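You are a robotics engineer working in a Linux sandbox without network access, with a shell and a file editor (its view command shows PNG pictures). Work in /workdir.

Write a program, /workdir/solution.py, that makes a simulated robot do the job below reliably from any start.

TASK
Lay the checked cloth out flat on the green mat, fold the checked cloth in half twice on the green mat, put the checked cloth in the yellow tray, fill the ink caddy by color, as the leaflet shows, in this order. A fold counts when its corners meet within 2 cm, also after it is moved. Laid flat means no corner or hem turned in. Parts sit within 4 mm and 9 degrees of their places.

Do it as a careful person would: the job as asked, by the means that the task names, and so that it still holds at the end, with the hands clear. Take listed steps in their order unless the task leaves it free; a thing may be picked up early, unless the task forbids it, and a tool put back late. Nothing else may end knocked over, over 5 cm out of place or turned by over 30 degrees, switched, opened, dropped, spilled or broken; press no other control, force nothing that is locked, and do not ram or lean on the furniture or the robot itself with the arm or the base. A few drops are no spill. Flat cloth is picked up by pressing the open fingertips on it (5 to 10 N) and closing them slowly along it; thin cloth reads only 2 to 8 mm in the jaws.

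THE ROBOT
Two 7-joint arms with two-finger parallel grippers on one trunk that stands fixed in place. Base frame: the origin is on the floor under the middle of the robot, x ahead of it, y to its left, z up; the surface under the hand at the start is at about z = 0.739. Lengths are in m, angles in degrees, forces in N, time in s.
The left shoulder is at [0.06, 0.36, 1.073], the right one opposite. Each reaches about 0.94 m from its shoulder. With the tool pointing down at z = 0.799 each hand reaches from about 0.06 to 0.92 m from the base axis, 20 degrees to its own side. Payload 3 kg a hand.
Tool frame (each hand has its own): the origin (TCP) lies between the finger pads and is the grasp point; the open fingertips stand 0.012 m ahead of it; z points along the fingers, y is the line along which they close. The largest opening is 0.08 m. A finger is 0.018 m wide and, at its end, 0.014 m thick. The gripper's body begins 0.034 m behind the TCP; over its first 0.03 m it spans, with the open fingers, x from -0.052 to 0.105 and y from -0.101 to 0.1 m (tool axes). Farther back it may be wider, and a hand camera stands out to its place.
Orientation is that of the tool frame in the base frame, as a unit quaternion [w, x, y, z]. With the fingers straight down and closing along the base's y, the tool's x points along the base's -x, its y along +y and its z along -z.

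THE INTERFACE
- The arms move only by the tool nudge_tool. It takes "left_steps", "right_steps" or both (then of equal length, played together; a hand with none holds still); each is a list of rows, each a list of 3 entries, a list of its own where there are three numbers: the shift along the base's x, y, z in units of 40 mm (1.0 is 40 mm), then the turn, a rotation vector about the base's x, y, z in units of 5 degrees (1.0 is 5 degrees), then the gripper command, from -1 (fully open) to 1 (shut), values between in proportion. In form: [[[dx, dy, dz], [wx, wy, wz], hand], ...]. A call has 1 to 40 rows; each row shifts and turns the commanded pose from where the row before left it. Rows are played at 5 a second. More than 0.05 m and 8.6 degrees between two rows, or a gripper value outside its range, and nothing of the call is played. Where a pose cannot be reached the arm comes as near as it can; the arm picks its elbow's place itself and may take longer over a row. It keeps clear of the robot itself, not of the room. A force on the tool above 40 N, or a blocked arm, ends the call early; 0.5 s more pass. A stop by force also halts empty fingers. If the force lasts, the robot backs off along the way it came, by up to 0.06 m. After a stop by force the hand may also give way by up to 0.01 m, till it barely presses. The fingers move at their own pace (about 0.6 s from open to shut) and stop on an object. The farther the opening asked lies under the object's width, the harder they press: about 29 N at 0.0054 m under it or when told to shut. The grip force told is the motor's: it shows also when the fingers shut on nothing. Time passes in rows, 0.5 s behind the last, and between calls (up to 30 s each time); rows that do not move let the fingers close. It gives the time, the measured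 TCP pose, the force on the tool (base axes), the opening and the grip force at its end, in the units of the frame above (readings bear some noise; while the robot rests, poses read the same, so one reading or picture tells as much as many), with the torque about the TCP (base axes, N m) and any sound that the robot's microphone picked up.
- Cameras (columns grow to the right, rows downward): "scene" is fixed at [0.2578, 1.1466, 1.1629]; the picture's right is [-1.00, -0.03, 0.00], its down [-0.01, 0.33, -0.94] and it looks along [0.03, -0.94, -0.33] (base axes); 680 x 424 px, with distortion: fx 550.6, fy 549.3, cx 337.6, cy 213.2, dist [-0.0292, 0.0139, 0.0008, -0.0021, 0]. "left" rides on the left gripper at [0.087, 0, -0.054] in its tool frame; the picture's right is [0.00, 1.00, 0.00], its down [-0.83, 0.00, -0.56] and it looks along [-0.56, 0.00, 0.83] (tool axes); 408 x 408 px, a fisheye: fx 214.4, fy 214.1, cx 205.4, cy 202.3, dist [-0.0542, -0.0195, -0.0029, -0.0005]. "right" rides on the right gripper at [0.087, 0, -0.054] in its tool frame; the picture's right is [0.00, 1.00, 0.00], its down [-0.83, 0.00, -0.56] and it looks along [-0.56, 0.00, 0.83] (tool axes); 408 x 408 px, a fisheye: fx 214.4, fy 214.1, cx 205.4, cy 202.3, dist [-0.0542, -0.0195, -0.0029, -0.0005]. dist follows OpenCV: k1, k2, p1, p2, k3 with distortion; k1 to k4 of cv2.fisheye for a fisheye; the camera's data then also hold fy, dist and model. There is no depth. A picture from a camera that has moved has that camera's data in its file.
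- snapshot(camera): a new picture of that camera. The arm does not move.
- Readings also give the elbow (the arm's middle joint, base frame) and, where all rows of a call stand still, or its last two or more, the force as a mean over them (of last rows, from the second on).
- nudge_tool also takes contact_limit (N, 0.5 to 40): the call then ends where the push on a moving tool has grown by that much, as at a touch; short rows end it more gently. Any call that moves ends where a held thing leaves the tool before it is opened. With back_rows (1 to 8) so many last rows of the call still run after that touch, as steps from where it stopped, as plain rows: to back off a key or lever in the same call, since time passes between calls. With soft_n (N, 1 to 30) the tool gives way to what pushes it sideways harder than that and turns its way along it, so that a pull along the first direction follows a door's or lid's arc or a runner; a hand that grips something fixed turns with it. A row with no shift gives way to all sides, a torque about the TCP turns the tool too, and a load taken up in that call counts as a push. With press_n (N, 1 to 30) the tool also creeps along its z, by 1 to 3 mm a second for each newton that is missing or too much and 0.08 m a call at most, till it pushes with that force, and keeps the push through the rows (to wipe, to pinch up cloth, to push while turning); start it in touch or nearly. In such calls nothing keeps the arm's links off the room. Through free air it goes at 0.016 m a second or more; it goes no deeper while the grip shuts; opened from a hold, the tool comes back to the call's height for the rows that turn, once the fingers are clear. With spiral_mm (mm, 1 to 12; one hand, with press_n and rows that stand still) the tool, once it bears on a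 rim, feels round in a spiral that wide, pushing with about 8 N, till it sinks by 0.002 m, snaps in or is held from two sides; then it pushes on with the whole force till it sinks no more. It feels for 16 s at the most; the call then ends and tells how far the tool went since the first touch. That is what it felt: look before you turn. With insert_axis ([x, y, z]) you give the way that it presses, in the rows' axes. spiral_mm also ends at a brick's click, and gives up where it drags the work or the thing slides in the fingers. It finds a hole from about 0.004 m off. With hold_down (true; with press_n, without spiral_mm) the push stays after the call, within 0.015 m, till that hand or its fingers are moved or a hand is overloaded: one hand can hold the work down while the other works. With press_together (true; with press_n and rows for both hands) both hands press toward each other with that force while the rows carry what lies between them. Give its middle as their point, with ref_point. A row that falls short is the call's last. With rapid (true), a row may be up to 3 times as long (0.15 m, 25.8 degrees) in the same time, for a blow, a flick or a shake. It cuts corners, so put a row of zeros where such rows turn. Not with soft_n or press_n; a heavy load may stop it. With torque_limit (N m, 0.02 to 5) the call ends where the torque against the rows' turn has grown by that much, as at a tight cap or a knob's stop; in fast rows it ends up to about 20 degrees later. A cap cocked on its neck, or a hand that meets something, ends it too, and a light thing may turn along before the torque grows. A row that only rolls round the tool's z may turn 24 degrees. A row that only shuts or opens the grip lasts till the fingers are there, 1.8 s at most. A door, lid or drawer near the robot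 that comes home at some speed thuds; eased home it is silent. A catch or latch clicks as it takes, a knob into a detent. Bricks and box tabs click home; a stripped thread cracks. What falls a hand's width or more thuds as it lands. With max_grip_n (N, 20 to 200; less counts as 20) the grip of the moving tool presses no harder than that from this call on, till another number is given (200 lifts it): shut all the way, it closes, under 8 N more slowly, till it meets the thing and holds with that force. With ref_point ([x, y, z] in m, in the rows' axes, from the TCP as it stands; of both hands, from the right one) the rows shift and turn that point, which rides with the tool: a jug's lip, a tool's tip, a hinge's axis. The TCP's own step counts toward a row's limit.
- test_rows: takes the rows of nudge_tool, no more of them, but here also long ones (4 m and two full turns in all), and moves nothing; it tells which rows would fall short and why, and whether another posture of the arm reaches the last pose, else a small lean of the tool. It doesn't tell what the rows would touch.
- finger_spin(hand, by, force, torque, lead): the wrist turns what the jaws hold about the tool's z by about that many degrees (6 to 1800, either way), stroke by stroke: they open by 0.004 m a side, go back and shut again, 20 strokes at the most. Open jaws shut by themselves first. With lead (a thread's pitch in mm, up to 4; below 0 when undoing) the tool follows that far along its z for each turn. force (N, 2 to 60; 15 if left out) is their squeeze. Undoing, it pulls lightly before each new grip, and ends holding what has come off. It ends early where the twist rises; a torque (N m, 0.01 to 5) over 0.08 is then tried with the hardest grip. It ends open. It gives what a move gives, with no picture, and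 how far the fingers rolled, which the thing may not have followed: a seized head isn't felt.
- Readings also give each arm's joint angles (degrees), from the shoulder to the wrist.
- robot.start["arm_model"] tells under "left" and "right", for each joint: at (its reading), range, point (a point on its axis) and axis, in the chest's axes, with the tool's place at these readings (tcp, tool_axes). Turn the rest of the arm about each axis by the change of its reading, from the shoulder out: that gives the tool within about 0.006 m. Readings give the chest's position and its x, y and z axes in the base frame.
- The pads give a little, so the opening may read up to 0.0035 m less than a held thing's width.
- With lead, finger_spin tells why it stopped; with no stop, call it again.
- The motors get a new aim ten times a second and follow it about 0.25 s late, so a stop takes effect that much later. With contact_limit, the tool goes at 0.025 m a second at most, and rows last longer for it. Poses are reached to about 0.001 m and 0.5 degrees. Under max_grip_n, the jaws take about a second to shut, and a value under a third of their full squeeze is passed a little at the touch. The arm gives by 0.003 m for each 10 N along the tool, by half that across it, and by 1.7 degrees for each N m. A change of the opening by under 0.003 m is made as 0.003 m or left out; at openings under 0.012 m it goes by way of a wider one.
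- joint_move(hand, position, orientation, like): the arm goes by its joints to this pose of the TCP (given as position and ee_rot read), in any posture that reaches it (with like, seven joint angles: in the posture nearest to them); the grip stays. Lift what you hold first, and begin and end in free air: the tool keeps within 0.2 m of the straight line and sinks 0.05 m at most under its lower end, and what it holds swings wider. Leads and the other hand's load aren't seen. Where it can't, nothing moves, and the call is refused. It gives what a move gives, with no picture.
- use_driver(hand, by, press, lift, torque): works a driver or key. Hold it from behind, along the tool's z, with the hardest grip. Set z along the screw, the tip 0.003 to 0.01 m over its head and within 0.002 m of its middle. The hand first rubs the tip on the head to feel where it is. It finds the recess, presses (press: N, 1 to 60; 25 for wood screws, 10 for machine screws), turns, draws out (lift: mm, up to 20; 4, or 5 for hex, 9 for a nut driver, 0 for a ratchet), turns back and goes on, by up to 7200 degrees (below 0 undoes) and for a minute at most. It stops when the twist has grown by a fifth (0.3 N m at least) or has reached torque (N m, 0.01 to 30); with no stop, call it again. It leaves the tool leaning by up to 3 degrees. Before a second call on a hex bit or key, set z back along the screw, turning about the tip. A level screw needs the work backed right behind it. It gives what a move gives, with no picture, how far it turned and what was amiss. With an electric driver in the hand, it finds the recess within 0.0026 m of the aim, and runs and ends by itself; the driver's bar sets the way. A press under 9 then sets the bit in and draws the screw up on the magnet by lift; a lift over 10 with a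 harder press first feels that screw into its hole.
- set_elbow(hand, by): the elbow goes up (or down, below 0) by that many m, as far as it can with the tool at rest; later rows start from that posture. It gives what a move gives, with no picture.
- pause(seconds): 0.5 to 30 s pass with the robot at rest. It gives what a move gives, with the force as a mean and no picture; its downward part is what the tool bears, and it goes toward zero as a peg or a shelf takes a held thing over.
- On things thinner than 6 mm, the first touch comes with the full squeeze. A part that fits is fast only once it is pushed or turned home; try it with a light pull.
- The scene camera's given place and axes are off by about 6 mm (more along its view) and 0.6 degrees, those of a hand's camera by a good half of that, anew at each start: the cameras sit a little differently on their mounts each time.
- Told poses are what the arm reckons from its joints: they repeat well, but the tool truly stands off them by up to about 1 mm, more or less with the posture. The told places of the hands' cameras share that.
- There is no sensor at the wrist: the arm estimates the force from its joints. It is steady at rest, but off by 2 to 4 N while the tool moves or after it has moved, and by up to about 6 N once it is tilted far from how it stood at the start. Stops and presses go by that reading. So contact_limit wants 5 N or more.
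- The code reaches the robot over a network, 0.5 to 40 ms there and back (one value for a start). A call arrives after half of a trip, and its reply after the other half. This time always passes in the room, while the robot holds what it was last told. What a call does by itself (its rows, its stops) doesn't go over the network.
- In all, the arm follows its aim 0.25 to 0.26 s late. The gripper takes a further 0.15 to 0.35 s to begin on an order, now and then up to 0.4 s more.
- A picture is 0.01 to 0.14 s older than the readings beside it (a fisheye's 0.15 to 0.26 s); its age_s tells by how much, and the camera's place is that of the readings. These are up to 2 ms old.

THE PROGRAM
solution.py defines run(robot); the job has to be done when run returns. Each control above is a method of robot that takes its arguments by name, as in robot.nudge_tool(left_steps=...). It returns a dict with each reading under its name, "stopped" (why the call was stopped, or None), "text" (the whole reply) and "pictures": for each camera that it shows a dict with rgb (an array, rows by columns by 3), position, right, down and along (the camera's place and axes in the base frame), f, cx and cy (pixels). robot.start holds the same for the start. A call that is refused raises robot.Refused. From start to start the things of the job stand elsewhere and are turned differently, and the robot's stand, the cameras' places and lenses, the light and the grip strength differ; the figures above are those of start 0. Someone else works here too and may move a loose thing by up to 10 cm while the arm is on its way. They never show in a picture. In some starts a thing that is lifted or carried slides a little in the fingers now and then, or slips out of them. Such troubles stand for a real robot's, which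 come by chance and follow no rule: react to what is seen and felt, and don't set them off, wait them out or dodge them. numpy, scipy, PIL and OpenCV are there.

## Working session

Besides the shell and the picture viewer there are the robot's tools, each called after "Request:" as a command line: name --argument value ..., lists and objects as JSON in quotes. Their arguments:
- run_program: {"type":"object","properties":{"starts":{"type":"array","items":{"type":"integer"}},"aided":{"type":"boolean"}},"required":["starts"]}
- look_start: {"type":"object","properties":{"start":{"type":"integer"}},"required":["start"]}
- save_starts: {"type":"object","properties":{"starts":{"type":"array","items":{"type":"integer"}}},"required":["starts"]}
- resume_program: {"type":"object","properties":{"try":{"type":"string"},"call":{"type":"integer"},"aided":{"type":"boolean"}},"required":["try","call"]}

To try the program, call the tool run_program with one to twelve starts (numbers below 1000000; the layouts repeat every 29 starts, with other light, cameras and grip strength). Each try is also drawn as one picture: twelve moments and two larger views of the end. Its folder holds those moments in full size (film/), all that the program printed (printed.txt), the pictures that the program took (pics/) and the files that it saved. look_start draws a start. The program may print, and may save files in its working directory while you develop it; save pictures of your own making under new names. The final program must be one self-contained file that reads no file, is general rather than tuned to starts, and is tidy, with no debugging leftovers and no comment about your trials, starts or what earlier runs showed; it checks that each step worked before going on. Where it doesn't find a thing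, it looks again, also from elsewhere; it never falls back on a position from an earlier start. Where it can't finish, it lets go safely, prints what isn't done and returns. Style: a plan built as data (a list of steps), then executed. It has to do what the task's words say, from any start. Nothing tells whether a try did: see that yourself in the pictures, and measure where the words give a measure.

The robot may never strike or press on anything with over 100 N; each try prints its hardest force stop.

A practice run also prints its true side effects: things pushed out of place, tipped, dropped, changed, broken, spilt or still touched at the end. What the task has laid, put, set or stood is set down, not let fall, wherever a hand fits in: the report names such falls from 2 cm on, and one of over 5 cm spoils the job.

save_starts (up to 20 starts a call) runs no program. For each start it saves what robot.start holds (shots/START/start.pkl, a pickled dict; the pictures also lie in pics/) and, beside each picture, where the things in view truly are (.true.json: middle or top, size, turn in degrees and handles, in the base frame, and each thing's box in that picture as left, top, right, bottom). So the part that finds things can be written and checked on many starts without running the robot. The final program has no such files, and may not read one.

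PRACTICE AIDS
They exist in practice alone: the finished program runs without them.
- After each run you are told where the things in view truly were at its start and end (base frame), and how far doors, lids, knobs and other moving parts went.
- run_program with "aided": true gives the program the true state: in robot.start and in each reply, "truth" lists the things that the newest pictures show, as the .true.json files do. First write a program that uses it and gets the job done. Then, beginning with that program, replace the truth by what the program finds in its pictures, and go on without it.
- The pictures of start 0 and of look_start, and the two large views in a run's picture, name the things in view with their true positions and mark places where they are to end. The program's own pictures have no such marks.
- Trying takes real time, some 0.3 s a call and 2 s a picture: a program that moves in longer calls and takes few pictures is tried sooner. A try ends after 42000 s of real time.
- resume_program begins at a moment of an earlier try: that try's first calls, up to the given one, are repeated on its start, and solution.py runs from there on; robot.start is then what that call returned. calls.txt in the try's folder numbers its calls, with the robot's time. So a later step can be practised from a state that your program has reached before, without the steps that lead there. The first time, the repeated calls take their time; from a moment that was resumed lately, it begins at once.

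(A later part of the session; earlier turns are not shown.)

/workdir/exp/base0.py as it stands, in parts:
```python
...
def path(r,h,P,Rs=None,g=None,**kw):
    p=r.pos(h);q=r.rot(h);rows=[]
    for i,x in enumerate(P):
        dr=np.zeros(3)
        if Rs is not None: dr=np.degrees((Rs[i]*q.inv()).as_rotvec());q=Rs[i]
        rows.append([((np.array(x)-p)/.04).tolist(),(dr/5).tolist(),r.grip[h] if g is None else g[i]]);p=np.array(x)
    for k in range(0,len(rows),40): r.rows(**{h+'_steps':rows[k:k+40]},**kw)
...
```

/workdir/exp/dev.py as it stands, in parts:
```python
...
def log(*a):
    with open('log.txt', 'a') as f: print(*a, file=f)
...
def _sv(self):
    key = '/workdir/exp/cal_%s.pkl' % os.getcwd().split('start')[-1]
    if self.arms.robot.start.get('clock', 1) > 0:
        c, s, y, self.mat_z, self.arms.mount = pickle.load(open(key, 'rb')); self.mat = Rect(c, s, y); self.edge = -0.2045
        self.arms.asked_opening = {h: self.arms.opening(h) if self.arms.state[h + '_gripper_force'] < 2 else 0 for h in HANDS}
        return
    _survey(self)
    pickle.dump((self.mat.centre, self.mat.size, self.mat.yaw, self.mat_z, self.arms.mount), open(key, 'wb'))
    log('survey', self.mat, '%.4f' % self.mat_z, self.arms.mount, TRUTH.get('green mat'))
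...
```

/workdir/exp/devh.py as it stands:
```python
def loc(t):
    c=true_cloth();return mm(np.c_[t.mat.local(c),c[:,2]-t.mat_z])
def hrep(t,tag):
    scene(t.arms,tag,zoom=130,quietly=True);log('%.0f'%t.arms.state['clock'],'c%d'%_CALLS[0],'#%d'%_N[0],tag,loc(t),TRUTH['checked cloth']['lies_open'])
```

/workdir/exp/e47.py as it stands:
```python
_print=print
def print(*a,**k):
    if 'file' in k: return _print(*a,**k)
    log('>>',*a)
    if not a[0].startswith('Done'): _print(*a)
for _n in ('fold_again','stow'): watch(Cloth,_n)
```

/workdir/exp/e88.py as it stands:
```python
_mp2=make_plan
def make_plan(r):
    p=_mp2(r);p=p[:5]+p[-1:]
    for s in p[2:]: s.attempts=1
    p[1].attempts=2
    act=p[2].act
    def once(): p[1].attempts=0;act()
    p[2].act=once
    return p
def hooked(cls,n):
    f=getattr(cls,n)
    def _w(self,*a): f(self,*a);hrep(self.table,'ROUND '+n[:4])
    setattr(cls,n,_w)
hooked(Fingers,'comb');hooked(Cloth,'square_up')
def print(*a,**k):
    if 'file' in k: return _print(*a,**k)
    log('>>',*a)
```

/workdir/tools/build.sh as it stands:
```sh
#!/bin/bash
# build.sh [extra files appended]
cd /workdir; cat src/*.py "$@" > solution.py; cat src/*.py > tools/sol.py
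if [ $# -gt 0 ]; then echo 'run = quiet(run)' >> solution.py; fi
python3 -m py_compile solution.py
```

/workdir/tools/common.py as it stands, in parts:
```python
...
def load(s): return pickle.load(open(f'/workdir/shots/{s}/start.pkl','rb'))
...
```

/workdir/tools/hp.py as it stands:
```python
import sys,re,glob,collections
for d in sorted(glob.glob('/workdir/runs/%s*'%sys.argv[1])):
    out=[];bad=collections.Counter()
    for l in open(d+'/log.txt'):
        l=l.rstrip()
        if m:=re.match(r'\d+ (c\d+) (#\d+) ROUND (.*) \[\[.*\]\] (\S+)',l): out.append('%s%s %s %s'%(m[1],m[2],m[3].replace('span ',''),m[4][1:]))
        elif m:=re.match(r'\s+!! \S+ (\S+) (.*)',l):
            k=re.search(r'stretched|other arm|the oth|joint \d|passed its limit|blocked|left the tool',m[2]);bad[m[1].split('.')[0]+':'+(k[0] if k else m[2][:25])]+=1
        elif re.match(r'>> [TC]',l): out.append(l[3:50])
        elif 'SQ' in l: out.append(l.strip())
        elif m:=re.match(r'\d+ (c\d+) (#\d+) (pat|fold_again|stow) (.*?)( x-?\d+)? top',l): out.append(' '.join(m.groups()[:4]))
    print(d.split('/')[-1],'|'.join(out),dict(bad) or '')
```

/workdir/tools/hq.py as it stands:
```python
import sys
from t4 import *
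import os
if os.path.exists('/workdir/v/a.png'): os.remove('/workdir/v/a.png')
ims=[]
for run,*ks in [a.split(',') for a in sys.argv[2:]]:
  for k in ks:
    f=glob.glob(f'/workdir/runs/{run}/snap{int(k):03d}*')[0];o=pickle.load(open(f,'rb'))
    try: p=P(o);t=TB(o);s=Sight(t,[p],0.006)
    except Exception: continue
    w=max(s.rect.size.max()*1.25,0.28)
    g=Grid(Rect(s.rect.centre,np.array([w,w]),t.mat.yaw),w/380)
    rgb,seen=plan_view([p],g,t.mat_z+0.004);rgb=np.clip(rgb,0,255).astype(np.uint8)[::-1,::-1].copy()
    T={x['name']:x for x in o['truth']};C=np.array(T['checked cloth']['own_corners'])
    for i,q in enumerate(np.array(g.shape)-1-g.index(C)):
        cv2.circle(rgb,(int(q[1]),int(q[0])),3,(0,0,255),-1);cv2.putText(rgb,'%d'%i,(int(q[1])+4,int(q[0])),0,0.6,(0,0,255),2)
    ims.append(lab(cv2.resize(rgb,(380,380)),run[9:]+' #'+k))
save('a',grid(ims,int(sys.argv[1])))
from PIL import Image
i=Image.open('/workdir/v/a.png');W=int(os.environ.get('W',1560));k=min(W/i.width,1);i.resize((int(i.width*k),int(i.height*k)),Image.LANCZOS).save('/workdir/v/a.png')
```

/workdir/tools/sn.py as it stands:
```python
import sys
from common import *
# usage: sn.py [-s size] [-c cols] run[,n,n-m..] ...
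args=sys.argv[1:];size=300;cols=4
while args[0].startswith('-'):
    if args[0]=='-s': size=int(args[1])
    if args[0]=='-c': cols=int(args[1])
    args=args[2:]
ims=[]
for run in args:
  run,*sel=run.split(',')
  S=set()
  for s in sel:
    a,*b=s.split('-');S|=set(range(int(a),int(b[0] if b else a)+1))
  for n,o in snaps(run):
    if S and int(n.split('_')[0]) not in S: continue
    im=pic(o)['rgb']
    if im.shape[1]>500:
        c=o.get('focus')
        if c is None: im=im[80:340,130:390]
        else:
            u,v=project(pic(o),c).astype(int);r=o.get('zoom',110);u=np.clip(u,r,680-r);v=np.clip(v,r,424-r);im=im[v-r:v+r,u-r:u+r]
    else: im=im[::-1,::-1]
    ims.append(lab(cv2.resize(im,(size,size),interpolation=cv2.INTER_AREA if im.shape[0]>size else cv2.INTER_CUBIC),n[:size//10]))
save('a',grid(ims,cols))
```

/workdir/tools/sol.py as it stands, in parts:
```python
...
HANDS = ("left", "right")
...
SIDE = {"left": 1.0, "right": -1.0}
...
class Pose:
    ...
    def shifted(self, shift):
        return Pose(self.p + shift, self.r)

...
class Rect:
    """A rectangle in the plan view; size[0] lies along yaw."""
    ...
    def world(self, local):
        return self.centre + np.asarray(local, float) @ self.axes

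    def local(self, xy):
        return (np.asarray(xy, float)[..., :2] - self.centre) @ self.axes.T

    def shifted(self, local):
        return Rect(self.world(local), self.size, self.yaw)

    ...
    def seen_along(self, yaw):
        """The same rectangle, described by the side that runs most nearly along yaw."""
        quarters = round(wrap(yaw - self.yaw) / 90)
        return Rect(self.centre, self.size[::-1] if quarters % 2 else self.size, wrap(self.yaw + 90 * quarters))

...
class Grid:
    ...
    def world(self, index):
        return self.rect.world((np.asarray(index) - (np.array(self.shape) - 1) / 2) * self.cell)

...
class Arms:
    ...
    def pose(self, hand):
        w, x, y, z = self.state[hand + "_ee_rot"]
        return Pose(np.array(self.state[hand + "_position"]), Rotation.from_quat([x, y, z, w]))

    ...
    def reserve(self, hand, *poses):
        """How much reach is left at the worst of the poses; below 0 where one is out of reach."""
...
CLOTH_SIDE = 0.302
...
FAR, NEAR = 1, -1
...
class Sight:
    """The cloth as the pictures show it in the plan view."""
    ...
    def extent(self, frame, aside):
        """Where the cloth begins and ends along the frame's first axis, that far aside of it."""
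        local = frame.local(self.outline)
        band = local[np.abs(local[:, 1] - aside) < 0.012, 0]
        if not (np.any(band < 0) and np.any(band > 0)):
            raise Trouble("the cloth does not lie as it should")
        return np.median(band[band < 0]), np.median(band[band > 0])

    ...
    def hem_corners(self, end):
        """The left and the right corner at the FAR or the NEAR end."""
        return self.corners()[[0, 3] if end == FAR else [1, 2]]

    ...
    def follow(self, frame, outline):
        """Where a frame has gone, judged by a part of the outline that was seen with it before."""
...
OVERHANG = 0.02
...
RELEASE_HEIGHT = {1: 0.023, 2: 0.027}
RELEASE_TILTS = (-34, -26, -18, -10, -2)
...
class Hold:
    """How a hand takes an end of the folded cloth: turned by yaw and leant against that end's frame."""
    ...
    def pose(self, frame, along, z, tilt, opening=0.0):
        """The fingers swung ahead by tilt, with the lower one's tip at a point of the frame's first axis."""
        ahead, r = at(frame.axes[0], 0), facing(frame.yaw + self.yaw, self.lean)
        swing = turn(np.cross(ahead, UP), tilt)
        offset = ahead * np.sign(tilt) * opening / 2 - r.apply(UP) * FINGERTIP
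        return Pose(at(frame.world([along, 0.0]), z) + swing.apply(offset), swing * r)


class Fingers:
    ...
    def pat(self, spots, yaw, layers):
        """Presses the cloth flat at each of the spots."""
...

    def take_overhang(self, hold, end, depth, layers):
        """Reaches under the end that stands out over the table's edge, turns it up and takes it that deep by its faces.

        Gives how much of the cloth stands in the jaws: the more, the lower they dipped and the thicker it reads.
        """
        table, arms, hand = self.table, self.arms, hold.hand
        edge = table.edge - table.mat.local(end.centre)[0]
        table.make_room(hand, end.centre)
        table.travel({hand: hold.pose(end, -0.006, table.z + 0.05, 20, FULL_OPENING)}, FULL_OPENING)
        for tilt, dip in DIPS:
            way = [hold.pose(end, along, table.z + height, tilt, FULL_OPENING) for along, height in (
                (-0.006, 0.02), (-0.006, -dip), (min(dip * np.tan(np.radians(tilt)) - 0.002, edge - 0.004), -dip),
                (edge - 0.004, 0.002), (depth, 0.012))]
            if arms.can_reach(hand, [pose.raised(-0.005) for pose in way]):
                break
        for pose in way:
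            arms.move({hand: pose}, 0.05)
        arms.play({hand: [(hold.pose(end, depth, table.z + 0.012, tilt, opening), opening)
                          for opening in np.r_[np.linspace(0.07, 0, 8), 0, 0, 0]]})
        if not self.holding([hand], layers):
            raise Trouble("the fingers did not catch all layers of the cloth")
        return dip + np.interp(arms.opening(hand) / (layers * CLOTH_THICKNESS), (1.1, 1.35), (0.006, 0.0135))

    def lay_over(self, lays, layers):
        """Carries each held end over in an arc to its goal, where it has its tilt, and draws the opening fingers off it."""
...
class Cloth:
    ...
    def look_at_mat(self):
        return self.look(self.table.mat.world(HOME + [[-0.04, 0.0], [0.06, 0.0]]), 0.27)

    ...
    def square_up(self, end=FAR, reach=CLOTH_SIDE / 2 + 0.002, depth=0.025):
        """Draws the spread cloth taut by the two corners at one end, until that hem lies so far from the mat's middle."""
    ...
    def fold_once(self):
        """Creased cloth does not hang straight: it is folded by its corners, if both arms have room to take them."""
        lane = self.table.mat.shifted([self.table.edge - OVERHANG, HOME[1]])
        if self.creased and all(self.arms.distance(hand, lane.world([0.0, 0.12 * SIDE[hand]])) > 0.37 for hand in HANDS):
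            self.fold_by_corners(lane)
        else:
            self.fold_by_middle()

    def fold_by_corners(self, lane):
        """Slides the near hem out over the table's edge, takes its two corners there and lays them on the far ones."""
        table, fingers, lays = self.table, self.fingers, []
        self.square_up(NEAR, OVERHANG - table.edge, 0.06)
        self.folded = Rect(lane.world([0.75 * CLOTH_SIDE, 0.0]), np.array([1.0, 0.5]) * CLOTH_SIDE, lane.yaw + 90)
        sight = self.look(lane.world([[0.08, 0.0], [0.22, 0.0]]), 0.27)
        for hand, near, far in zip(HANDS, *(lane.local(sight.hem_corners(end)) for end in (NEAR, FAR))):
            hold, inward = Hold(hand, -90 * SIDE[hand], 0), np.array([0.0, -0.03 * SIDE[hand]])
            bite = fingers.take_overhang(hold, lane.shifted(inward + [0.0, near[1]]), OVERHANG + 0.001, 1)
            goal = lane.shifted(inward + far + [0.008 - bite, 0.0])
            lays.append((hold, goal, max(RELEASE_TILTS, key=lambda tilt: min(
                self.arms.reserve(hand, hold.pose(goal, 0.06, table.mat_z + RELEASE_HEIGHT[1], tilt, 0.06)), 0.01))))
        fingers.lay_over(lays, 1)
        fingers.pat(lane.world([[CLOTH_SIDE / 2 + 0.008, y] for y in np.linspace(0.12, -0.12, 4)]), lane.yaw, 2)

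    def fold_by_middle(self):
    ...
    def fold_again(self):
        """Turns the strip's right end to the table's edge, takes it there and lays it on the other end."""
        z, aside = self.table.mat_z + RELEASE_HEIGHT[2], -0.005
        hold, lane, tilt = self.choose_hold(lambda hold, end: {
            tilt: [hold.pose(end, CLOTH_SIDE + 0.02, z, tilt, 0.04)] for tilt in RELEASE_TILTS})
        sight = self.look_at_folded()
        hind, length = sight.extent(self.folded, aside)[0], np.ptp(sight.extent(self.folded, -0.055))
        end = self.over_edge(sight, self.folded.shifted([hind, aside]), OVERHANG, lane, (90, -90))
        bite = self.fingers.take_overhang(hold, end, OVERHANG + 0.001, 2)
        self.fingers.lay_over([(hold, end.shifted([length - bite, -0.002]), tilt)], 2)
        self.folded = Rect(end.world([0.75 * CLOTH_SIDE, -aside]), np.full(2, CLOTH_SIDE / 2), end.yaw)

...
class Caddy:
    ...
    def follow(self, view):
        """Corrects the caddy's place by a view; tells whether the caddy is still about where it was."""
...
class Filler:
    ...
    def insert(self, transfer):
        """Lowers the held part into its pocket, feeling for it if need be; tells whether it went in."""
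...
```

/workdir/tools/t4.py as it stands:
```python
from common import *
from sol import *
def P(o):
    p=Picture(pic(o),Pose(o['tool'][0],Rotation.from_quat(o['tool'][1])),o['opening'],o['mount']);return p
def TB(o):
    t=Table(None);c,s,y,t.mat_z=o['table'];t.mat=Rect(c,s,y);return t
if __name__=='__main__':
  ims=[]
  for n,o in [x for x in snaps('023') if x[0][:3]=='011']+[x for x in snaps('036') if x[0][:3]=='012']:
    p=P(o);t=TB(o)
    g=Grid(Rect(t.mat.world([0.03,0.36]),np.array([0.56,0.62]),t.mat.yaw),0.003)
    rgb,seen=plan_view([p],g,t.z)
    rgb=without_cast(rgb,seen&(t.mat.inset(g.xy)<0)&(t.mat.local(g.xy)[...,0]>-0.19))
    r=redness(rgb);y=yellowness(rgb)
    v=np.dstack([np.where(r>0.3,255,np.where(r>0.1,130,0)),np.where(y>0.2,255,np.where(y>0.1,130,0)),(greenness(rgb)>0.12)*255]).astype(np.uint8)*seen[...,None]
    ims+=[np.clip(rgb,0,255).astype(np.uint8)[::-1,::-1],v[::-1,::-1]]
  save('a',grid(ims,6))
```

```bash
cd /workdir; python3 tools/hp.py 170
```

```text
170_start102 c44#13 comb .59|c58#16 comb .96|c77#22 squa .97|c98#28 squa .98|c115#32 squa .98|c136#38 squa .99|c176 #46 pat HALF [[16,5,6],[-16,15,0]]|c211 #56 fold_again ALL4 28 [[-13,-16,0],[14,-7,1],[1,-25,0]]|c254 #66 stow ALL4 33 [[-16,24,0],[-13,-6,5],[-33,6,0]] 
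170_start120 c42#13 comb .39|c56#16 comb .51|c70#19 comb .57|c84#22 comb .96|c103#28 squa .98|c124#34 squa .98|c141#38 squa .99|c162#44 squa .99|c201 #52 pat HALF [[8,3,0],[-5,0,1]]|c237 #62 fold_again ALL4 12 [[-6,-7,-1],[-3,4,-4],[0,-5,-2]]|c279 #72 stow ALL4 18 [[-7,4,0],[10,7,-4],[-7,0,-4]] 
170_start15 c44#13 comb .56|c58#16 comb .94|c77#22 squa .97|c98#28 squa .96|c115#32 squa .97|c136#38 squa .98|c176 #46 pat HALF [[-3,12,2],[-3,-1,-1]]|c211 #56 fold_again ALL4 13 [[11,-1,6],[5,1,7],[9,1,-1]]|c254 #66 stow ALL4 13 [[-2,-11,6],[-2,-4,7],[1,-6,-2]] 
170_start33 c42#13 comb .31|c56#16 comb .42|c70#19 comb .46|c84#22 comb .62|c98#25 comb .86|c117#31 squa .94|c138#37 squa .97|c155#41 squa .99|c176#47 squa .99|c215 #55 pat HALF [[16,-4,-2],[6,-1,-2]]|c251 #65 fold_again ALL4 34 [[-21,-6,2],[-31,-14,2],[-1,-15,-2]]|c306 #77 stow ALL4 36 [[-7,22,-1],[-16,32,-1],[-13,4,-3]] 
170_start44 c44#13 comb .42|c58#16 comb .82|c77#22 squa .87|c93#25 comb .89|c112#31 squa .94|c133#37 squa .97|c150#41 squa .98|c171#47 squa .97|c211 #55 pat HALF [[19,11,2],[8,6,-4]]|c246 #65 fold_again ALL4 27 [[-8,9,3],[14,10,1],[-3,-11,0]]|c289 #75 stow ALL4 28 [[5,7,2],[3,-17,0],[-20,-2,0]] 
170_start91 c42#13 comb .28|c56#16 comb .43|c70#19 comb .47|c84#22 comb .96|c103#28 squa .95|c124#34 squa .96|c141#38 squa .97|c162#44 squa .96|c201 #52 pat HALF [[-2,12,0],[2,8,1]]|c237 #62 fold_again ALL4 24 [[-4,-1,2],[4,2,-4],[19,2,-4]]|c282 #72 stow ALL4 25 [[-1,5,0],[7,0,-9],[3,-18,-9]] 
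```

```bash
cd /workdir/tools; cat > hf.py <<'EOF'
# true corners in the mat frame around the corner fold, sorted far-left, near-left, near-right, far-right
import sys
from t4 import *
for d in sorted(glob.glob('/workdir/runs/%s*'%sys.argv[1])):
    fs=sorted(glob.glob(d+'/snap*'));k=[i for i,f in enumerate(fs) if 'take_overhang' in f]
    if not k: continue
    c,s,y,z,_=pickle.load(open('/workdir/exp/cal_%s.pkl'%d.split('start')[-1],'rb'));m=Rect(c,s,y)
    def C(f):
        o=pickle.load(open(f,'rb'));return m.local(np.array([x for x in o['truth'] if 'checked' in x['name']][0]['own_corners']))
    S=[f for f in fs if '_s_' in f];i=[j for j,f in enumerate(S) if 'take_overhang' in f][0]
    c0=C(S[i-1]);order=[np.argmax(c0@v) for v in ((1,1),(-1,1),(-1,-1),(1,-1))]
    print(d.split('/')[-1])
    for f in S[i-1:i+int(sys.argv[2])]:
        if 'fold_again' in f or 'pat' in f: continue
        print('  ',f.split('snap')[1][:12].ljust(12),str((C(f)[order]*1000).round().astype(int).tolist()).replace(' ',''))
EOF
python3 hf.py 170 7; python3 hq.py 6 170_start102,39,47,57 170_start33,48,56,66 170_start44,48,56,66 170_start91,45,53,63 && echo ok
```

```text
170_start102
   038_s_ROUND  [[72,172],[-222,176],[-223,-116],[70,-123]]
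   041_s_take_o [[68,174],[-207,173],[-223,-116],[68,-122]]
   043_s_take_o [[67,175],[-207,173],[-215,-113],[68,-122]]
   045_s_lay_ov [[62,172],[79,157],[67,-135],[83,-127]]
   051_s_slide. [[73,-108],[59,-125],[-229,-117],[-226,-135]]
   053_s_take_o [[71,-108],[57,-125],[-232,-114],[-225,-132]]
   055_s_lay_ov [[71,-109],[58,-125],[84,-116],[72,-134]]
170_start120
   044_s_ROUND  [[71,170],[-225,177],[-220,-118],[79,-120]]
   047_s_take_o [[69,172],[-215,176],[-220,-118],[78,-119]]
   049_s_take_o [[66,171],[-216,175],[-212,-116],[74,-121]]
   051_s_lay_ov [[68,171],[77,173],[77,-123],[79,-122]]
   057_s_slide. [[74,35],[77,26],[-218,20],[-218,14]]
   059_s_take_o [[71,35],[74,27],[-220,23],[-218,16]]
   061_s_lay_ov [[71,35],[75,26],[74,31],[68,23]]
170_start15
   038_s_ROUND  [[76,175],[-224,181],[-227,-109],[61,-114]]
   041_s_take_o [[70,183],[-217,173],[-228,-109],[59,-112]]
   043_s_take_o [[70,183],[-217,173],[-217,-102],[59,-112]]
   045_s_lay_ov [[77,183],[81,172],[62,-111],[59,-112]]
   051_s_slide. [[75,-125],[62,-129],[-222,-124],[-224,-121]]
   053_s_take_o [[71,-125],[59,-130],[-224,-125],[-225,-121]]
   055_s_lay_ov [[72,-125],[63,-126],[73,-127],[68,-126]]
170_start33
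   047_s_ROUND  [[74,184],[-224,177],[-215,-121],[79,-104]]
   050_s_take_o [[74,184],[-215,173],[-215,-121],[79,-104]]
   052_s_take_o [[74,184],[-215,173],[-213,-118],[79,-104]]
   054_s_lay_ov [[79,187],[65,191],[72,-104],[78,-105]]
   060_s_slide. [[84,23],[85,39],[-204,11],[-203,4]]
   062_s_take_o [[83,23],[85,39],[-210,15],[-211,9]]
   064_s_lay_ov [[84,23],[85,38],[64,32],[54,24]]
170_start44
   047_s_ROUND  [[77,180],[-219,178],[-216,-117],[81,-109]]
   050_s_take_o [[77,180],[-206,174],[-216,-116],[81,-109]]
   052_s_take_o [[77,180],[-206,174],[-212,-113],[81,-109]]
   054_s_lay_ov [[77,180],[68,172],[66,-121],[85,-111]]
   060_s_slide. [[74,-123],[66,-113],[-226,-127],[-215,-146]]
   062_s_take_o [[74,-123],[66,-113],[-224,-118],[-221,-142]]
   064_s_lay_ov [[74,-123],[66,-114],[88,-112],[71,-133]]
170_start91
   044_s_ROUND  [[66,166],[-226,176],[-224,-117],[70,-121]]
   047_s_take_o [[66,166],[-217,173],[-224,-116],[70,-121]]
   049_s_take_o [[64,166],[-217,173],[-219,-110],[65,-123]]
   051_s_lay_ov [[67,167],[65,180],[71,-113],[69,-121]]
   057_s_slide. [[69,24],[81,26],[-212,18],[-219,19]]
   059_s_take_o [[65,23],[76,23],[-216,19],[-218,21]]
   061_s_lay_ov [[66,23],[81,23],[61,21],[57,20]]
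ok
```

View /workdir/v/a.png

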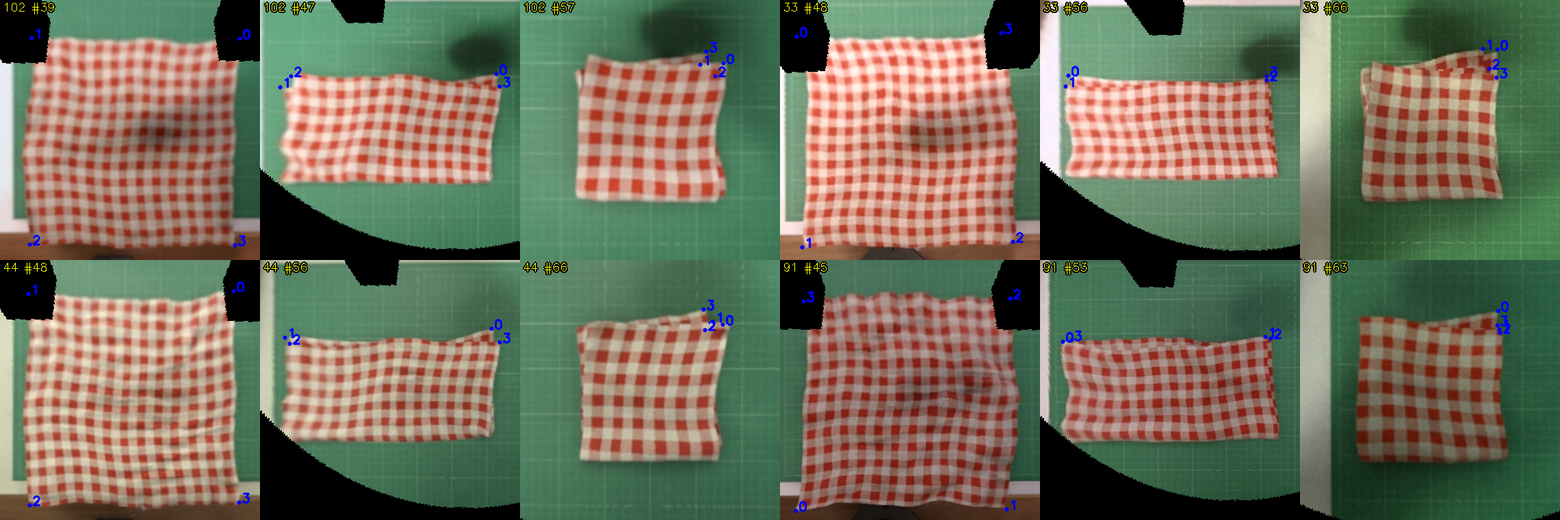

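```bash
cd /workdir/tools && cat > f2.py <<'EOF'
import sys,os
from t4 import *
from multiprocessing import Pool
def one(d):
  try:
    fs=sorted(glob.glob(d+'/snap*'));k=[i for i,f in enumerate(fs) if '_s_fold_again' in f]
    if not k: return
    k=k[0];L=lambda f:pickle.load(open(f,'rb'))
    C=lambda o:np.array([x for x in o['truth'] if 'checked' in x['name']][0]['own_corners'])
    oe=[f for f in fs[:k] if 'over_edge' in f][-1];lf=[f for f in fs[:k] if 'look_at_folded' in f][-2:]
    o=[L(f) for f in lf];t=TB(o[0]);m=t.mat;s=Sight(t,[P(x) for x in o],0.005);fo=s.rect.seen_along(m.yaw+90)
    hind=s.extent(fo,-0.005)[0];b,e=s.extent(fo,-0.055);end0=fo.shifted([hind,-0.005])
    o2=L(oe);s2=Sight(t,[P(o2)],0.004)
    outline,middle=end0.local(s.outline),end0.local(s.middle)
    lane=np.round((m.local(s2.middle)[1]-middle[1])/0.03)*0.03;goal=m.shifted([-0.2245,lane])
    end=s2.follow(goal.shifted(middle),goal.world(outline[outline[:,0]>0.05])).shifted(-middle)
    c0=end.local(C(o2));top=c0[:,0]<0.15;c1=end.local(C(L(fs[k])))
    err=c1[top].mean(0)-c1[~top].mean(0)
    ol=end.local(s2.outline);xf=np.median(ol[(np.abs(ol[:,1]+0.05)<0.012)&(ol[:,0]>0.2),0])
    cf=ol[np.argmax(ol@[1,-1])];cn=outline[np.argmax(outline@[-1,-1])]
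    yn=np.median(outline[(np.abs(outline[:,0]-0.03)<0.012)&(outline[:,1]<-0.03),1])
    yf=np.median(ol[(np.abs(ol[:,0]-xf+0.02)<0.01)&(ol[:,1]<-0.03),1])
    hold=[l for l in open(d+'/log.txt') if l.startswith('   hold')][0].split()[1:]
    return d.split('/')[-1],hold,np.r_[err,b-hind,xf-(e-b),cn,cf-[e-b,0],yn,yf]*1000
  except Exception as e: return
ds=[d for d in sorted(glob.glob('/workdir/runs/1*')) if int(d.split('/')[-1][:3])>=120]
R=[r for r in Pool(os.cpu_count()).map(one,ds) if r];pickle.dump(R,open('/tmp/f2.pkl','wb'));print(len(R))
EOF
python3 f2.py; cat > /tmp/g.py <<'EOF'
import pickle,numpy as np
np.set_printoptions(precision=2,suppress=True,linewidth=150)
R=pickle.load(open('/tmp/f2.pkl','rb'))
heap=np.array([int(r[0].split('start')[1])%29 in (4,15,20) for r in R]);X=np.array([r[2] for r in R])
print('cols ex ey delta xf-len cnx cny cfx cfy yn yf')
for r,h in zip(R,heap):
    if h: print(r[0],*r[1],r[2].round().astype(int))
ok=~heap&(np.abs(X[:,:2]).max(1)<25);N=X[ok];print(ok.sum(),sorted({r[0][:3] for r,o in zip(R,ok) if o}));print('mean',N.mean(0));print('std',N.std(0))
for name,M in (('normal',N),('heap',X[heap&(np.abs(X[:,:2]).max(1)<32)])):
  for y,cols in ((0,[2]),(0,[3]),(0,[2,3]),(0,[4,6]),(1,[8,9]),(1,[5,7])):
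    A=np.c_[M[:,cols],np.ones(len(M))];w=np.linalg.lstsq(A,M[:,y],rcond=None)[0];print(name,y,cols,w,'%.1f -> %.1f'%(M[:,y].std(),(M[:,y]-A@w).std()))
EOF
python3 /tmp/g.py
```

```text
64
cols ex ey delta xf-len cnx cny cfx cfy yn yf
147_start15 right 90 0 -0.06 -10 [-19  44  -4  -2  -4 -62  -3 -61 -68 -66]
150_start33 left -90 0 0.09 -26 [-17  32  -8  -7  -7 -61  -3 -54 -71 -68]
159_start73 right 90 0 -0.06 -10 [-15  35  -2  -5   1 -71  -3 -73 -71 -72]
162_start4 left -90 0 0.09 -26 [-105    6   -4   -3   -5  -64   -2  -65  -65  -66]
163_start4 left -90 0 0.09 -26 [-128    6   29   30   26  -82   29  -67  -64  -68]
165_start4 left -90 0 0.09 -26 [  5   0  -5  -4  -5 -67  -6 -60 -67 -67]
169_start15 right 90 0 -0.06 -10 [ 25 -11  -9  -9  -6 -73  -9 -66 -72 -69]
169_start4 left -90 0 0.09 -26 [ -1   0  -1   1   1 -69  -1 -72 -67 -71]
169_start44 right 90 0 -0.06 -10 [ 12   5  -1  -1   3 -70  -1 -61 -72 -64]
169_start62 left -90 0 0.09 -26 [ -4   4  -2  -2   1 -67  -5 -73 -67 -74]
169_start73 right 90 0 -0.06 -10 [  1   0  -3  -4  -2 -65  -4 -61 -68 -68]
170_start102 right 90 0 -0.06 -10 [ 14  -8  -8  -7  -3 -73 -20 -70 -69 -71]
170_start120 left -90 0 0.09 -26 [ -1  -3  -2   0  -1 -65  -1 -71 -67 -70]
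170_start15 right 90 0 -0.06 -10 [  3  -1  -5  -5  -2 -66  -5 -65 -68 -71]
170_start33 left -90 0 0.09 -26 [-26  -1   4   4   8 -72  -2 -73 -70 -73]
170_start44 right 90 0 -0.06 -10 [ 10  -5  -9  -9  -1 -78 -11 -71 -74 -72]
170_start91 left -90 0 0.09 -26 [-14  -2   4   3   4 -65   2 -65 -68 -68]
34 ['126', '133', '134', '151', '152']
mean [  2.28   0.09  -1.53  -1.6   -0.52 -68.16  -1.56 -71.8  -69.05 -70.31]
std [4.31 3.16 1.07 1.17 2.22 1.19 1.34 1.2  0.83 1.42]
normal 0 [2] [-0.54  1.46] 4.3 -> 4.3
normal 0 [3] [-0.46  1.54] 4.3 -> 4.3
normal 0 [2, 3] [-0.36 -0.22  1.38] 4.3 -> 4.3
normal 0 [4, 6] [-0.36 -1.07  0.43] 4.3 -> 4.0
normal 1 [8, 9] [ -1.86   1.12 -50.19] 3.2 -> 2.3
normal 1 [5, 7] [ -1.19   0.51 -44.26] 3.2 -> 2.8
heap 0 [2] [-2.6  -5.79] 12.6 -> 6.7
heap 0 [3] [-2.56 -4.92] 12.6 -> 6.8
heap 0 [2, 3] [-1.62 -0.98 -5.5 ] 12.6 -> 6.7
heap 0 [4, 6] [-2.31 -0.47 -0.87] 12.6 -> 7.4
heap 1 [8, 9] [ 0.58  0.39 65.4 ] 4.3 -> 4.0
heap 1 [5, 7] [ 0.52  0.03 35.79] 4.3 -> 3.7
```

```bash
cd /workdir/tools && python3 sn.py -s 260 -c 6 170_start102,42,44 170_start33,51,53 170_start44,51,53 170_start120,48,50 170_start91,48,50 170_start15,42,44 && echo ok; python3 - <<'EOF'
from t4 import *
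for d in sorted(glob.glob('/workdir/runs/170*')):
    fs=sorted(glob.glob(d+'/snap*'));k=[i for i,f in enumerate(fs) if '_s_take_overhang' in f][:2];out=[]
    for i in k:
        o=pickle.load(open(fs[i+1],'rb'));t=TB(o);C=np.array([x for x in o['truth'] if 'checked' in x['name']][0]['own_corners'])
        p,r=o['tool'][0],Rotation.from_quat(o['tool'][1]);c=r.inv().apply(C-p);out.append((c[np.linalg.norm(c,axis=1).argmin()]*1000).round().astype(int).tolist()+[round(o['opening']*1000,1)])
    print(d[-12:],out)
EOF
```

```text
ok
170_start102 [[25, 10, -9, 1.9], [34, -1, -11, 1.9]]
170_start120 [[34, -1, -10, 1.9], [25, -1, -8, 1.9]]
/170_start15 [[21, 0, -16, 1.9], [15, 0, -14, 1.9]]
/170_start33 [[32, -2, -5, 1.9], [27, 1, -1, 1.9]]
/170_start44 [[24, 5, 0, 1.9], [34, 1, -2, 1.9]]
/170_start91 [[39, -1, -9, 1.8], [20, 0, -16, 1.8]]
```

```bash
cd /workdir && cat > /tmp/e4.py <<'EOF'
import sys
sys.path.insert(0,'tools'); from ed import *
fn('66','fold_by_corners','''
    def fold_by_corners(self, lane):
        """Slides the near hem out over the table's edge, takes its two corners there and lays them on the far ones."""
        table, fingers, z, lays = self.table, self.fingers, self.table.mat_z + RELEASE_HEIGHT[1], []
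        self.folded = Rect(lane.world([0.75 * CLOTH_SIDE, 0.0]), np.array([1.0, 0.5]) * CLOTH_SIDE, lane.yaw + 90)
        self.square_up(NEAR, OVERHANG - table.edge, 0.06)
        for hand, corner in zip(HANDS, lane.local(self.look_at_mat().hem_corners(FAR))):
            hold = Hold(hand, -90 * SIDE[hand], 0)
            bite = fingers.take_overhang(hold, lane.shifted([0.0, 0.122 * SIDE[hand]]), OVERHANG + 0.001, 1)
            goal = lane.shifted(corner + [0.009 - bite, -0.024 * SIDE[hand]])
            tilt = max(RELEASE_TILTS, key=lambda tilt: min(self.arms.reserve(hand, hold.pose(goal, 0.06, z, tilt, 0.06)), 0.01))
            lays.append((hold, goal, tilt))
        fingers.lay_over(lays, 1)
        fingers.pat(lane.world([[CLOTH_SIDE / 2 + 0.008, y] for y in np.linspace(0.12, -0.12, 4)]), lane.yaw, 2)
''')
sub('66','''        hind, length = sight.extent(self.folded, aside)[0], np.ptp(sight.extent(self.folded, -0.055))
''','''        hind, middle = sight.extent(self.folded, aside)[0], np.mean(sight.extent(self.folded, -0.055))
''')
sub('66','end.shifted([length - bite, -0.002])','end.shifted([2 * (middle - hind) - bite + 0.003, -0.002])')
EOF
python3 /tmp/e4.py;  tools/build.sh exp/dev.py exp/devh.py exp/devc.py exp/e47.py exp/e88.py; cat tools/fs.sh; for s in 207 218 236 247 265 276; do echo -n "$s:$((s%29)) "; done
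```

```text
#!/bin/bash
cd /workdir; for d in runs/$1*; do echo "${d#runs/}: $(grep -E "pat HALF|fold_again|stow|>> (Tr|Not)" $d/log.txt | grep -v '!!' | head -${2:-8} | sed -E 's/^[0-9]+ c[0-9]+ #[0-9]+ //; s/ALL4 //; s/ 0\.[0-9]+$//;s/pat HALF/H/;s/fold_again/Q/;s/stow/T/;s/ x[0-9-]+//;s/\],\[/ /g;s/\[\[/(/;s/\]\]/)/' | cut -c1-70 | paste -sd'|')"; done
207:4 218:15 236:4 247:15 265:4 276:15 
```

Request:
run_program --starts '[33,44,91,102,207,218]' --aided true

```text
start 33: the program ran to its end; ended at 491 s after 285 calls; force stops 0; side effects: none; picture: runs/171_start33/film.png
truly, at the start (base frame, m): checked cloth middle [0.459, 0.283, 0.761], its own corners [[0.43, 0.4, 0.743], [0.415, 0.201, 0.745], [0.528, 0.315, 0.743], [0.445, 0.331, 0.752]], 25% lying open; green mat top [0.61, -0.038, 0.744], turned -83.0 degrees; yellow tray top [0.729, 0.317, 0.746], turned -102.0 degrees; pink ink cube middle [0.5, -0.355, 0.753], turned -6.0 degrees; pink dauber middle [0.592, -0.385, 0.768], turned -74.0 degrees; pink ink refill middle [0.61, -0.32, 0.772], turned -174.0 degrees; yellow ink cube middle [0.474, -0.425, 0.753], turned 15.0 degrees; yellow dauber middle [0.569, -0.329, 0.768], turned -80.0 degrees; yellow ink refill middle [0.499, -0.478, 0.772], turned 162.0 degrees; blue ink cube middle [0.558, -0.269, 0.753], turned 104.0 degrees; blue dauber middle [0.641, -0.384, 0.768], turned 95.0 degrees; blue ink refill middle [0.518, -0.402, 0.772], turned 6.0 degrees; oak ink caddy middle [0.744, -0.349, 0.753], turned -83.0 degrees; yellow tray middle [0.729, 0.317, 0.756], turned -102.0 degrees; ink caddy leaflet middle [0.929, -0.032, 0.875], turned -89.0 degrees
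truly, at the end (base frame, m): checked cloth middle [0.732, 0.316, 0.754], its own corners [[0.654, 0.263, 0.749], [0.657, 0.273, 0.751], [0.646, 0.285, 0.752], [0.651, 0.262, 0.747]], 22% lying open; green mat top [0.61, -0.038, 0.744], turned -83.0 degrees; yellow tray top [0.729, 0.317, 0.746], turned -102.0 degrees; pink ink cube middle [0.5, -0.355, 0.753], turned -6.0 degrees; pink dauber middle [0.592, -0.385, 0.768], turned -74.0 degrees; pink ink refill middle [0.61, -0.32, 0.772], turned -174.0 degrees; yellow ink cube middle [0.474, -0.425, 0.753], turned 15.0 degrees; yellow dauber middle [0.569, -0.329, 0.768], turned -80.0 degrees; yellow ink refill middle [0.499, -0.478, 0.772], turned 162.0 degrees; blue ink cube middle [0.558, -0.269, 0.753], turned 104.0 degrees; blue dauber middle [0.641, -0.384, 0.768], turned 95.0 degrees; blue ink refill middle [0.518, -0.402, 0.772], turned 6.0 degrees; folded blue baby t-shirt middle [0.537, 0.552, 0.771]; folded blue baby t-shirt middle [0.532, 0.546, 0.752]; yellow tray middle [0.729, 0.317, 0.756], turned -102.0 degrees

start 44: the program ran to its end; ended at 474 s after 285 calls; force stops 0; side effects: none; picture: runs/171_start44/film.png
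truly, at the start (base frame, m): checked cloth middle [0.547, 0.201, 0.765], its own corners [[0.527, 0.331, 0.75], [0.519, 0.13, 0.749], [0.642, 0.207, 0.747], [0.578, 0.262, 0.747]], 26% lying open; green mat top [0.688, -0.1, 0.749], turned -86.0 degrees; yellow tray top [0.824, 0.239, 0.751], turned -95.0 degrees; pink ink cube middle [0.557, -0.442, 0.757], turned 174.0 degrees; pink dauber middle [0.677, -0.501, 0.773], turned -111.0 degrees; pink ink refill middle [0.663, -0.362, 0.777], turned -86.0 degrees; yellow ink cube middle [0.575, -0.513, 0.757], turned -66.0 degrees; yellow dauber middle [0.609, -0.378, 0.773], turned -64.0 degrees; yellow ink refill middle [0.675, -0.407, 0.777], turned -60.0 degrees; blue ink cube middle [0.546, -0.364, 0.757], turned -92.0 degrees; blue dauber middle [0.627, -0.434, 0.773], turned -62.0 degrees; blue ink refill middle [0.638, -0.322, 0.777], turned -125.0 degrees; yellow tray middle [0.824, 0.239, 0.761], turned -95.0 degrees; folded blue baby t-shirt middle [0.645, 0.493, 0.775]; folded blue baby t-shirt middle [0.64, 0.486, 0.756]; oak ink caddy middle [0.806, -0.418, 0.758], turned -86.0 degrees
truly, at the end (base frame, m): checked cloth middle [0.681, -0.058, 0.751], its own corners [[0.759, 0.098, 0.749], [0.73, 0.093, 0.755], [0.754, -0.194, 0.758], [0.756, -0.195, 0.749]], 50% lying open; green mat top [0.688, -0.1, 0.749], turned -86.0 degrees; yellow tray top [0.824, 0.239, 0.751], turned -95.0 degrees; pink ink cube middle [0.557, -0.442, 0.757], turned 174.0 degrees; pink dauber middle [0.677, -0.501, 0.773], turned -111.0 degrees; pink ink refill middle [0.663, -0.362, 0.777], turned -86.0 degrees; yellow ink cube middle [0.575, -0.513, 0.757], turned -66.0 degrees; yellow dauber middle [0.609, -0.378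, 0.773], turned -64.0 degrees; yellow ink refill middle [0.675, -0.407, 0.777], turned -60.0 degrees; blue ink cube middle [0.546, -0.364, 0.757], turned -92.0 degrees; blue dauber middle [0.627, -0.434, 0.773], turned -62.0 degrees; blue ink refill middle [0.638, -0.322, 0.777], turned -125.0 degrees; folded blue baby t-shirt middle [0.645, 0.493, 0.775]; folded blue baby t-shirt middle [0.64, 0.486, 0.756]

start 91: the program ran to its end; ended at 497 s after 288 calls; force stops 0; side effects: none; picture: runs/171_start91/film.png
truly, at the start (base frame, m): checked cloth middle [0.459, 0.283, 0.761], its own corners [[0.43, 0.4, 0.743], [0.415, 0.201, 0.745], [0.528, 0.315, 0.743], [0.445, 0.331, 0.752]], 25% lying open; green mat top [0.61, -0.038, 0.744], turned -83.0 degrees; yellow tray top [0.729, 0.317, 0.746], turned -102.0 degrees; pink ink cube middle [0.5, -0.355, 0.753], turned -6.0 degrees; pink dauber middle [0.592, -0.385, 0.768], turned -74.0 degrees; pink ink refill middle [0.61, -0.32, 0.772], turned -174.0 degrees; yellow ink cube middle [0.474, -0.425, 0.753], turned 15.0 degrees; yellow dauber middle [0.569, -0.329, 0.768], turned -80.0 degrees; yellow ink refill middle [0.499, -0.478, 0.772], turned 162.0 degrees; blue ink cube middle [0.558, -0.269, 0.753], turned 104.0 degrees; blue dauber middle [0.641, -0.384, 0.768], turned 95.0 degrees; blue ink refill middle [0.518, -0.402, 0.772], turned 6.0 degrees; oak ink caddy middle [0.744, -0.349, 0.753], turned -83.0 degrees; yellow tray middle [0.729, 0.317, 0.756], turned -102.0 degrees
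truly, at the end (base frame, m): checked cloth middle [0.731, 0.317, 0.754], its own corners [[0.647, 0.255, 0.747], [0.653, 0.26, 0.752], [0.647, 0.269, 0.752], [0.659, 0.262, 0.748]], 27% lying open; green mat top [0.61, -0.038, 0.744], turned -83.0 degrees; yellow tray top [0.729, 0.317, 0.746], turned -102.0 degrees; pink ink cube middle [0.5, -0.355, 0.753], turned -6.0 degrees; pink dauber middle [0.592, -0.385, 0.768], turned -74.0 degrees; pink ink refill middle [0.61, -0.32, 0.772], turned -174.0 degrees; yellow ink cube middle [0.474, -0.425, 0.753], turned 15.0 degrees; yellow dauber middle [0.569, -0.329, 0.768], turned -80.0 degrees; yellow ink refill middle [0.499, -0.478, 0.772], turned 162.0 degrees; blue ink cube middle [0.558, -0.269, 0.753], turned 104.0 degrees; blue dauber middle [0.641, -0.384, 0.768], turned 95.0 degrees; blue ink refill middle [0.518, -0.402, 0.772], turned 6.0 degrees; folded blue baby t-shirt middle [0.537, 0.552, 0.771]; folded blue baby t-shirt middle [0.532, 0.546, 0.752]; yellow tray middle [0.729, 0.317, 0.756], turned -102.0 degrees

start 102: the program ran to its end; ended at 606 s after 365 calls; force stops 0; side effects: none; picture: runs/171_start102/film.png
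truly, at the start (base frame, m): checked cloth middle [0.547, 0.201, 0.765], its own corners [[0.527, 0.331, 0.75], [0.519, 0.13, 0.749], [0.642, 0.208, 0.747], [0.578, 0.262, 0.747]], 26% lying open; green mat top [0.688, -0.1, 0.749], turned -86.0 degrees; yellow tray top [0.824, 0.239, 0.751], turned -95.0 degrees; pink ink cube middle [0.557, -0.442, 0.757], turned 174.0 degrees; pink dauber middle [0.677, -0.5, 0.773], turned -111.0 degrees; pink ink refill middle [0.663, -0.362, 0.777], turned -86.0 degrees; yellow ink cube middle [0.575, -0.513, 0.757], turned -66.0 degrees; yellow dauber middle [0.609, -0.378, 0.773], turned -64.0 degrees; yellow ink refill middle [0.675, -0.407, 0.777], turned -60.0 degrees; blue ink cube middle [0.546, -0.364, 0.757], turned -92.0 degrees; blue dauber middle [0.627, -0.434, 0.773], turned -62.0 degrees; blue ink refill middle [0.638, -0.322, 0.777], turned -125.0 degrees; yellow tray middle [0.824, 0.239, 0.761], turned -95.0 degrees; folded blue baby t-shirt middle [0.645, 0.493, 0.775]; folded blue baby t-shirt middle [0.64, 0.486, 0.756]
truly, at the end (base frame, m): checked cloth middle [0.826, 0.237, 0.76], its own corners [[0.758, 0.167, 0.751], [0.753, 0.177, 0.754], [0.748, 0.175, 0.761], [0.751, 0.191, 0.762]], 25% lying open; green mat top [0.688, -0.1, 0.749], turned -86.0 degrees; yellow tray top [0.824, 0.239, 0.751], turned -95.0 degrees; pink ink cube middle [0.557, -0.442, 0.757], turned 174.0 degrees; pink dauber middle [0.677, -0.5, 0.773], turned -111.0 degrees; pink ink refill middle [0.663, -0.362, 0.777], turned -86.0 degrees; yellow ink cube middle [0.575, -0.513, 0.757], turned -66.0 degrees; yellow dauber middle [0.609, -0.378, 0.773], turned -64.0 degrees; yellow ink refill middle [0.675, -0.407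, 0.777], turned -60.0 degrees; blue ink cube middle [0.546, -0.364, 0.757], turned -92.0 degrees; blue dauber middle [0.627, -0.434, 0.773], turned -62.0 degrees; blue ink refill middle [0.638, -0.322, 0.777], turned -125.0 degrees; folded blue baby t-shirt middle [0.645, 0.493, 0.775]; folded blue baby t-shirt middle [0.64, 0.486, 0.756]

start 207: the program ran to its end; ended at 508 s after 291 calls; force stops 0; side effects: none; picture: runs/171_start207/film.png
truly, at the start (base frame, m): checked cloth middle [0.459, 0.283, 0.761], its own corners [[0.43, 0.4, 0.743], [0.415, 0.201, 0.745], [0.528, 0.315, 0.743], [0.445, 0.331, 0.752]], 25% lying open; green mat top [0.61, -0.038, 0.744], turned -83.0 degrees; yellow tray top [0.729, 0.317, 0.746], turned -102.0 degrees; pink ink cube middle [0.5, -0.355, 0.753], turned -6.0 degrees; pink dauber middle [0.592, -0.385, 0.768], turned -74.0 degrees; pink ink refill middle [0.61, -0.32, 0.772], turned -174.0 degrees; yellow ink cube middle [0.474, -0.425, 0.753], turned 15.0 degrees; yellow dauber middle [0.569, -0.329, 0.768], turned -80.0 degrees; yellow ink refill middle [0.499, -0.478, 0.772], turned 162.0 degrees; blue ink cube middle [0.558, -0.269, 0.753], turned 104.0 degrees; blue dauber middle [0.641, -0.384, 0.768], turned 95.0 degrees; blue ink refill middle [0.518, -0.402, 0.772], turned 6.0 degrees; oak ink caddy middle [0.744, -0.349, 0.753], turned -83.0 degrees; yellow tray middle [0.729, 0.317, 0.756], turned -102.0 degrees; folded blue baby t-shirt middle [0.537, 0.552, 0.771]; folded blue baby t-shirt middle [0.532, 0.546, 0.752]
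truly, at the end (base frame, m): checked cloth middle [0.73, 0.319, 0.756], its own corners [[0.643, 0.265, 0.747], [0.65, 0.273, 0.749], [0.647, 0.267, 0.751], [0.645, 0.281, 0.751]], 25% lying open; green mat top [0.61, -0.038, 0.744], turned -83.0 degrees; yellow tray top [0.729, 0.317, 0.746], turned -102.0 degrees; pink ink cube middle [0.5, -0.355, 0.753], turned -6.0 degrees; pink dauber middle [0.592, -0.385, 0.768], turned -74.0 degrees; pink ink refill middle [0.61, -0.32, 0.772], turned -174.0 degrees; yellow ink cube middle [0.474, -0.425, 0.753], turned 15.0 degrees; yellow dauber middle [0.569, -0.329, 0.768], turned -80.0 degrees; yellow ink refill middle [0.499, -0.478, 0.772], turned 162.0 degrees; blue ink cube middle [0.558, -0.269, 0.753], turned 104.0 degrees; blue dauber middle [0.641, -0.384, 0.768], turned 95.0 degrees; blue ink refill middle [0.518, -0.402, 0.772], turned 6.0 degrees; folded blue baby t-shirt middle [0.537, 0.552, 0.771]; folded blue baby t-shirt middle [0.532, 0.546, 0.752]; yellow tray middle [0.729, 0.317, 0.756], turned -102.0 degrees

start 218: the program ran to its end; ended at 405 s after 251 calls; force stops 0; side effects: none; picture: runs/171_start218/film.png
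truly, at the start (base frame, m): checked cloth middle [0.547, 0.201, 0.765], its own corners [[0.527, 0.331, 0.75], [0.519, 0.13, 0.749], [0.642, 0.207, 0.747], [0.578, 0.262, 0.747]], 26% lying open; green mat top [0.688, -0.1, 0.749], turned -86.0 degrees; yellow tray top [0.824, 0.239, 0.751], turned -95.0 degrees; pink ink cube middle [0.557, -0.442, 0.757], turned 174.0 degrees; pink dauber middle [0.677, -0.501, 0.773], turned -111.0 degrees; pink ink refill middle [0.663, -0.362, 0.777], turned -86.0 degrees; yellow ink cube middle [0.575, -0.513, 0.757], turned -66.0 degrees; yellow dauber middle [0.609, -0.378, 0.773], turned -64.0 degrees; yellow ink refill middle [0.675, -0.407, 0.777], turned -60.0 degrees; blue ink cube middle [0.546, -0.364, 0.757], turned -92.0 degrees; blue dauber middle [0.627, -0.434, 0.773], turned -62.0 degrees; blue ink refill middle [0.638, -0.322, 0.777], turned -125.0 degrees; oak ink caddy middle [0.806, -0.418, 0.758], turned -86.0 degrees
truly, at the end (base frame, m): checked cloth middle [0.692, -0.08, 0.751], its own corners [[0.83, 0.089, 0.752], [0.534, 0.052, 0.751], [0.617, -0.226, 0.749], [0.849, -0.209, 0.749]], 92% lying open; green mat top [0.688, -0.1, 0.749], turned -86.0 degrees; yellow tray top [0.824, 0.239, 0.751], turned -95.0 degrees; pink ink cube middle [0.557, -0.442, 0.757], turned 174.0 degrees; pink dauber middle [0.677, -0.501, 0.773], turned -111.0 degrees; pink ink refill middle [0.663, -0.362, 0.777], turned -86.0 degrees; yellow ink cube middle [0.575, -0.513, 0.757], turned -66.0 degrees; yellow dauber middle [0.609, -0.378, 0.773], turned -64.0 degrees; yellow ink refill middle [0.675, -0.407, 0.777], turned -60.0 degrees; blue ink cube middle [0.546, -0.364, 0.757], turned -92.0 degrees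; blue dauber middle [0.627, -0.434, 0.773], turned -62.0 degrees; blue ink refill middle [0.638, -0.322, 0.777], turned -125.0 degrees; folded blue baby t-shirt middle [0.645, 0.493, 0.775]; folded blue baby t-shirt middle [0.64, 0.486, 0.756]
```

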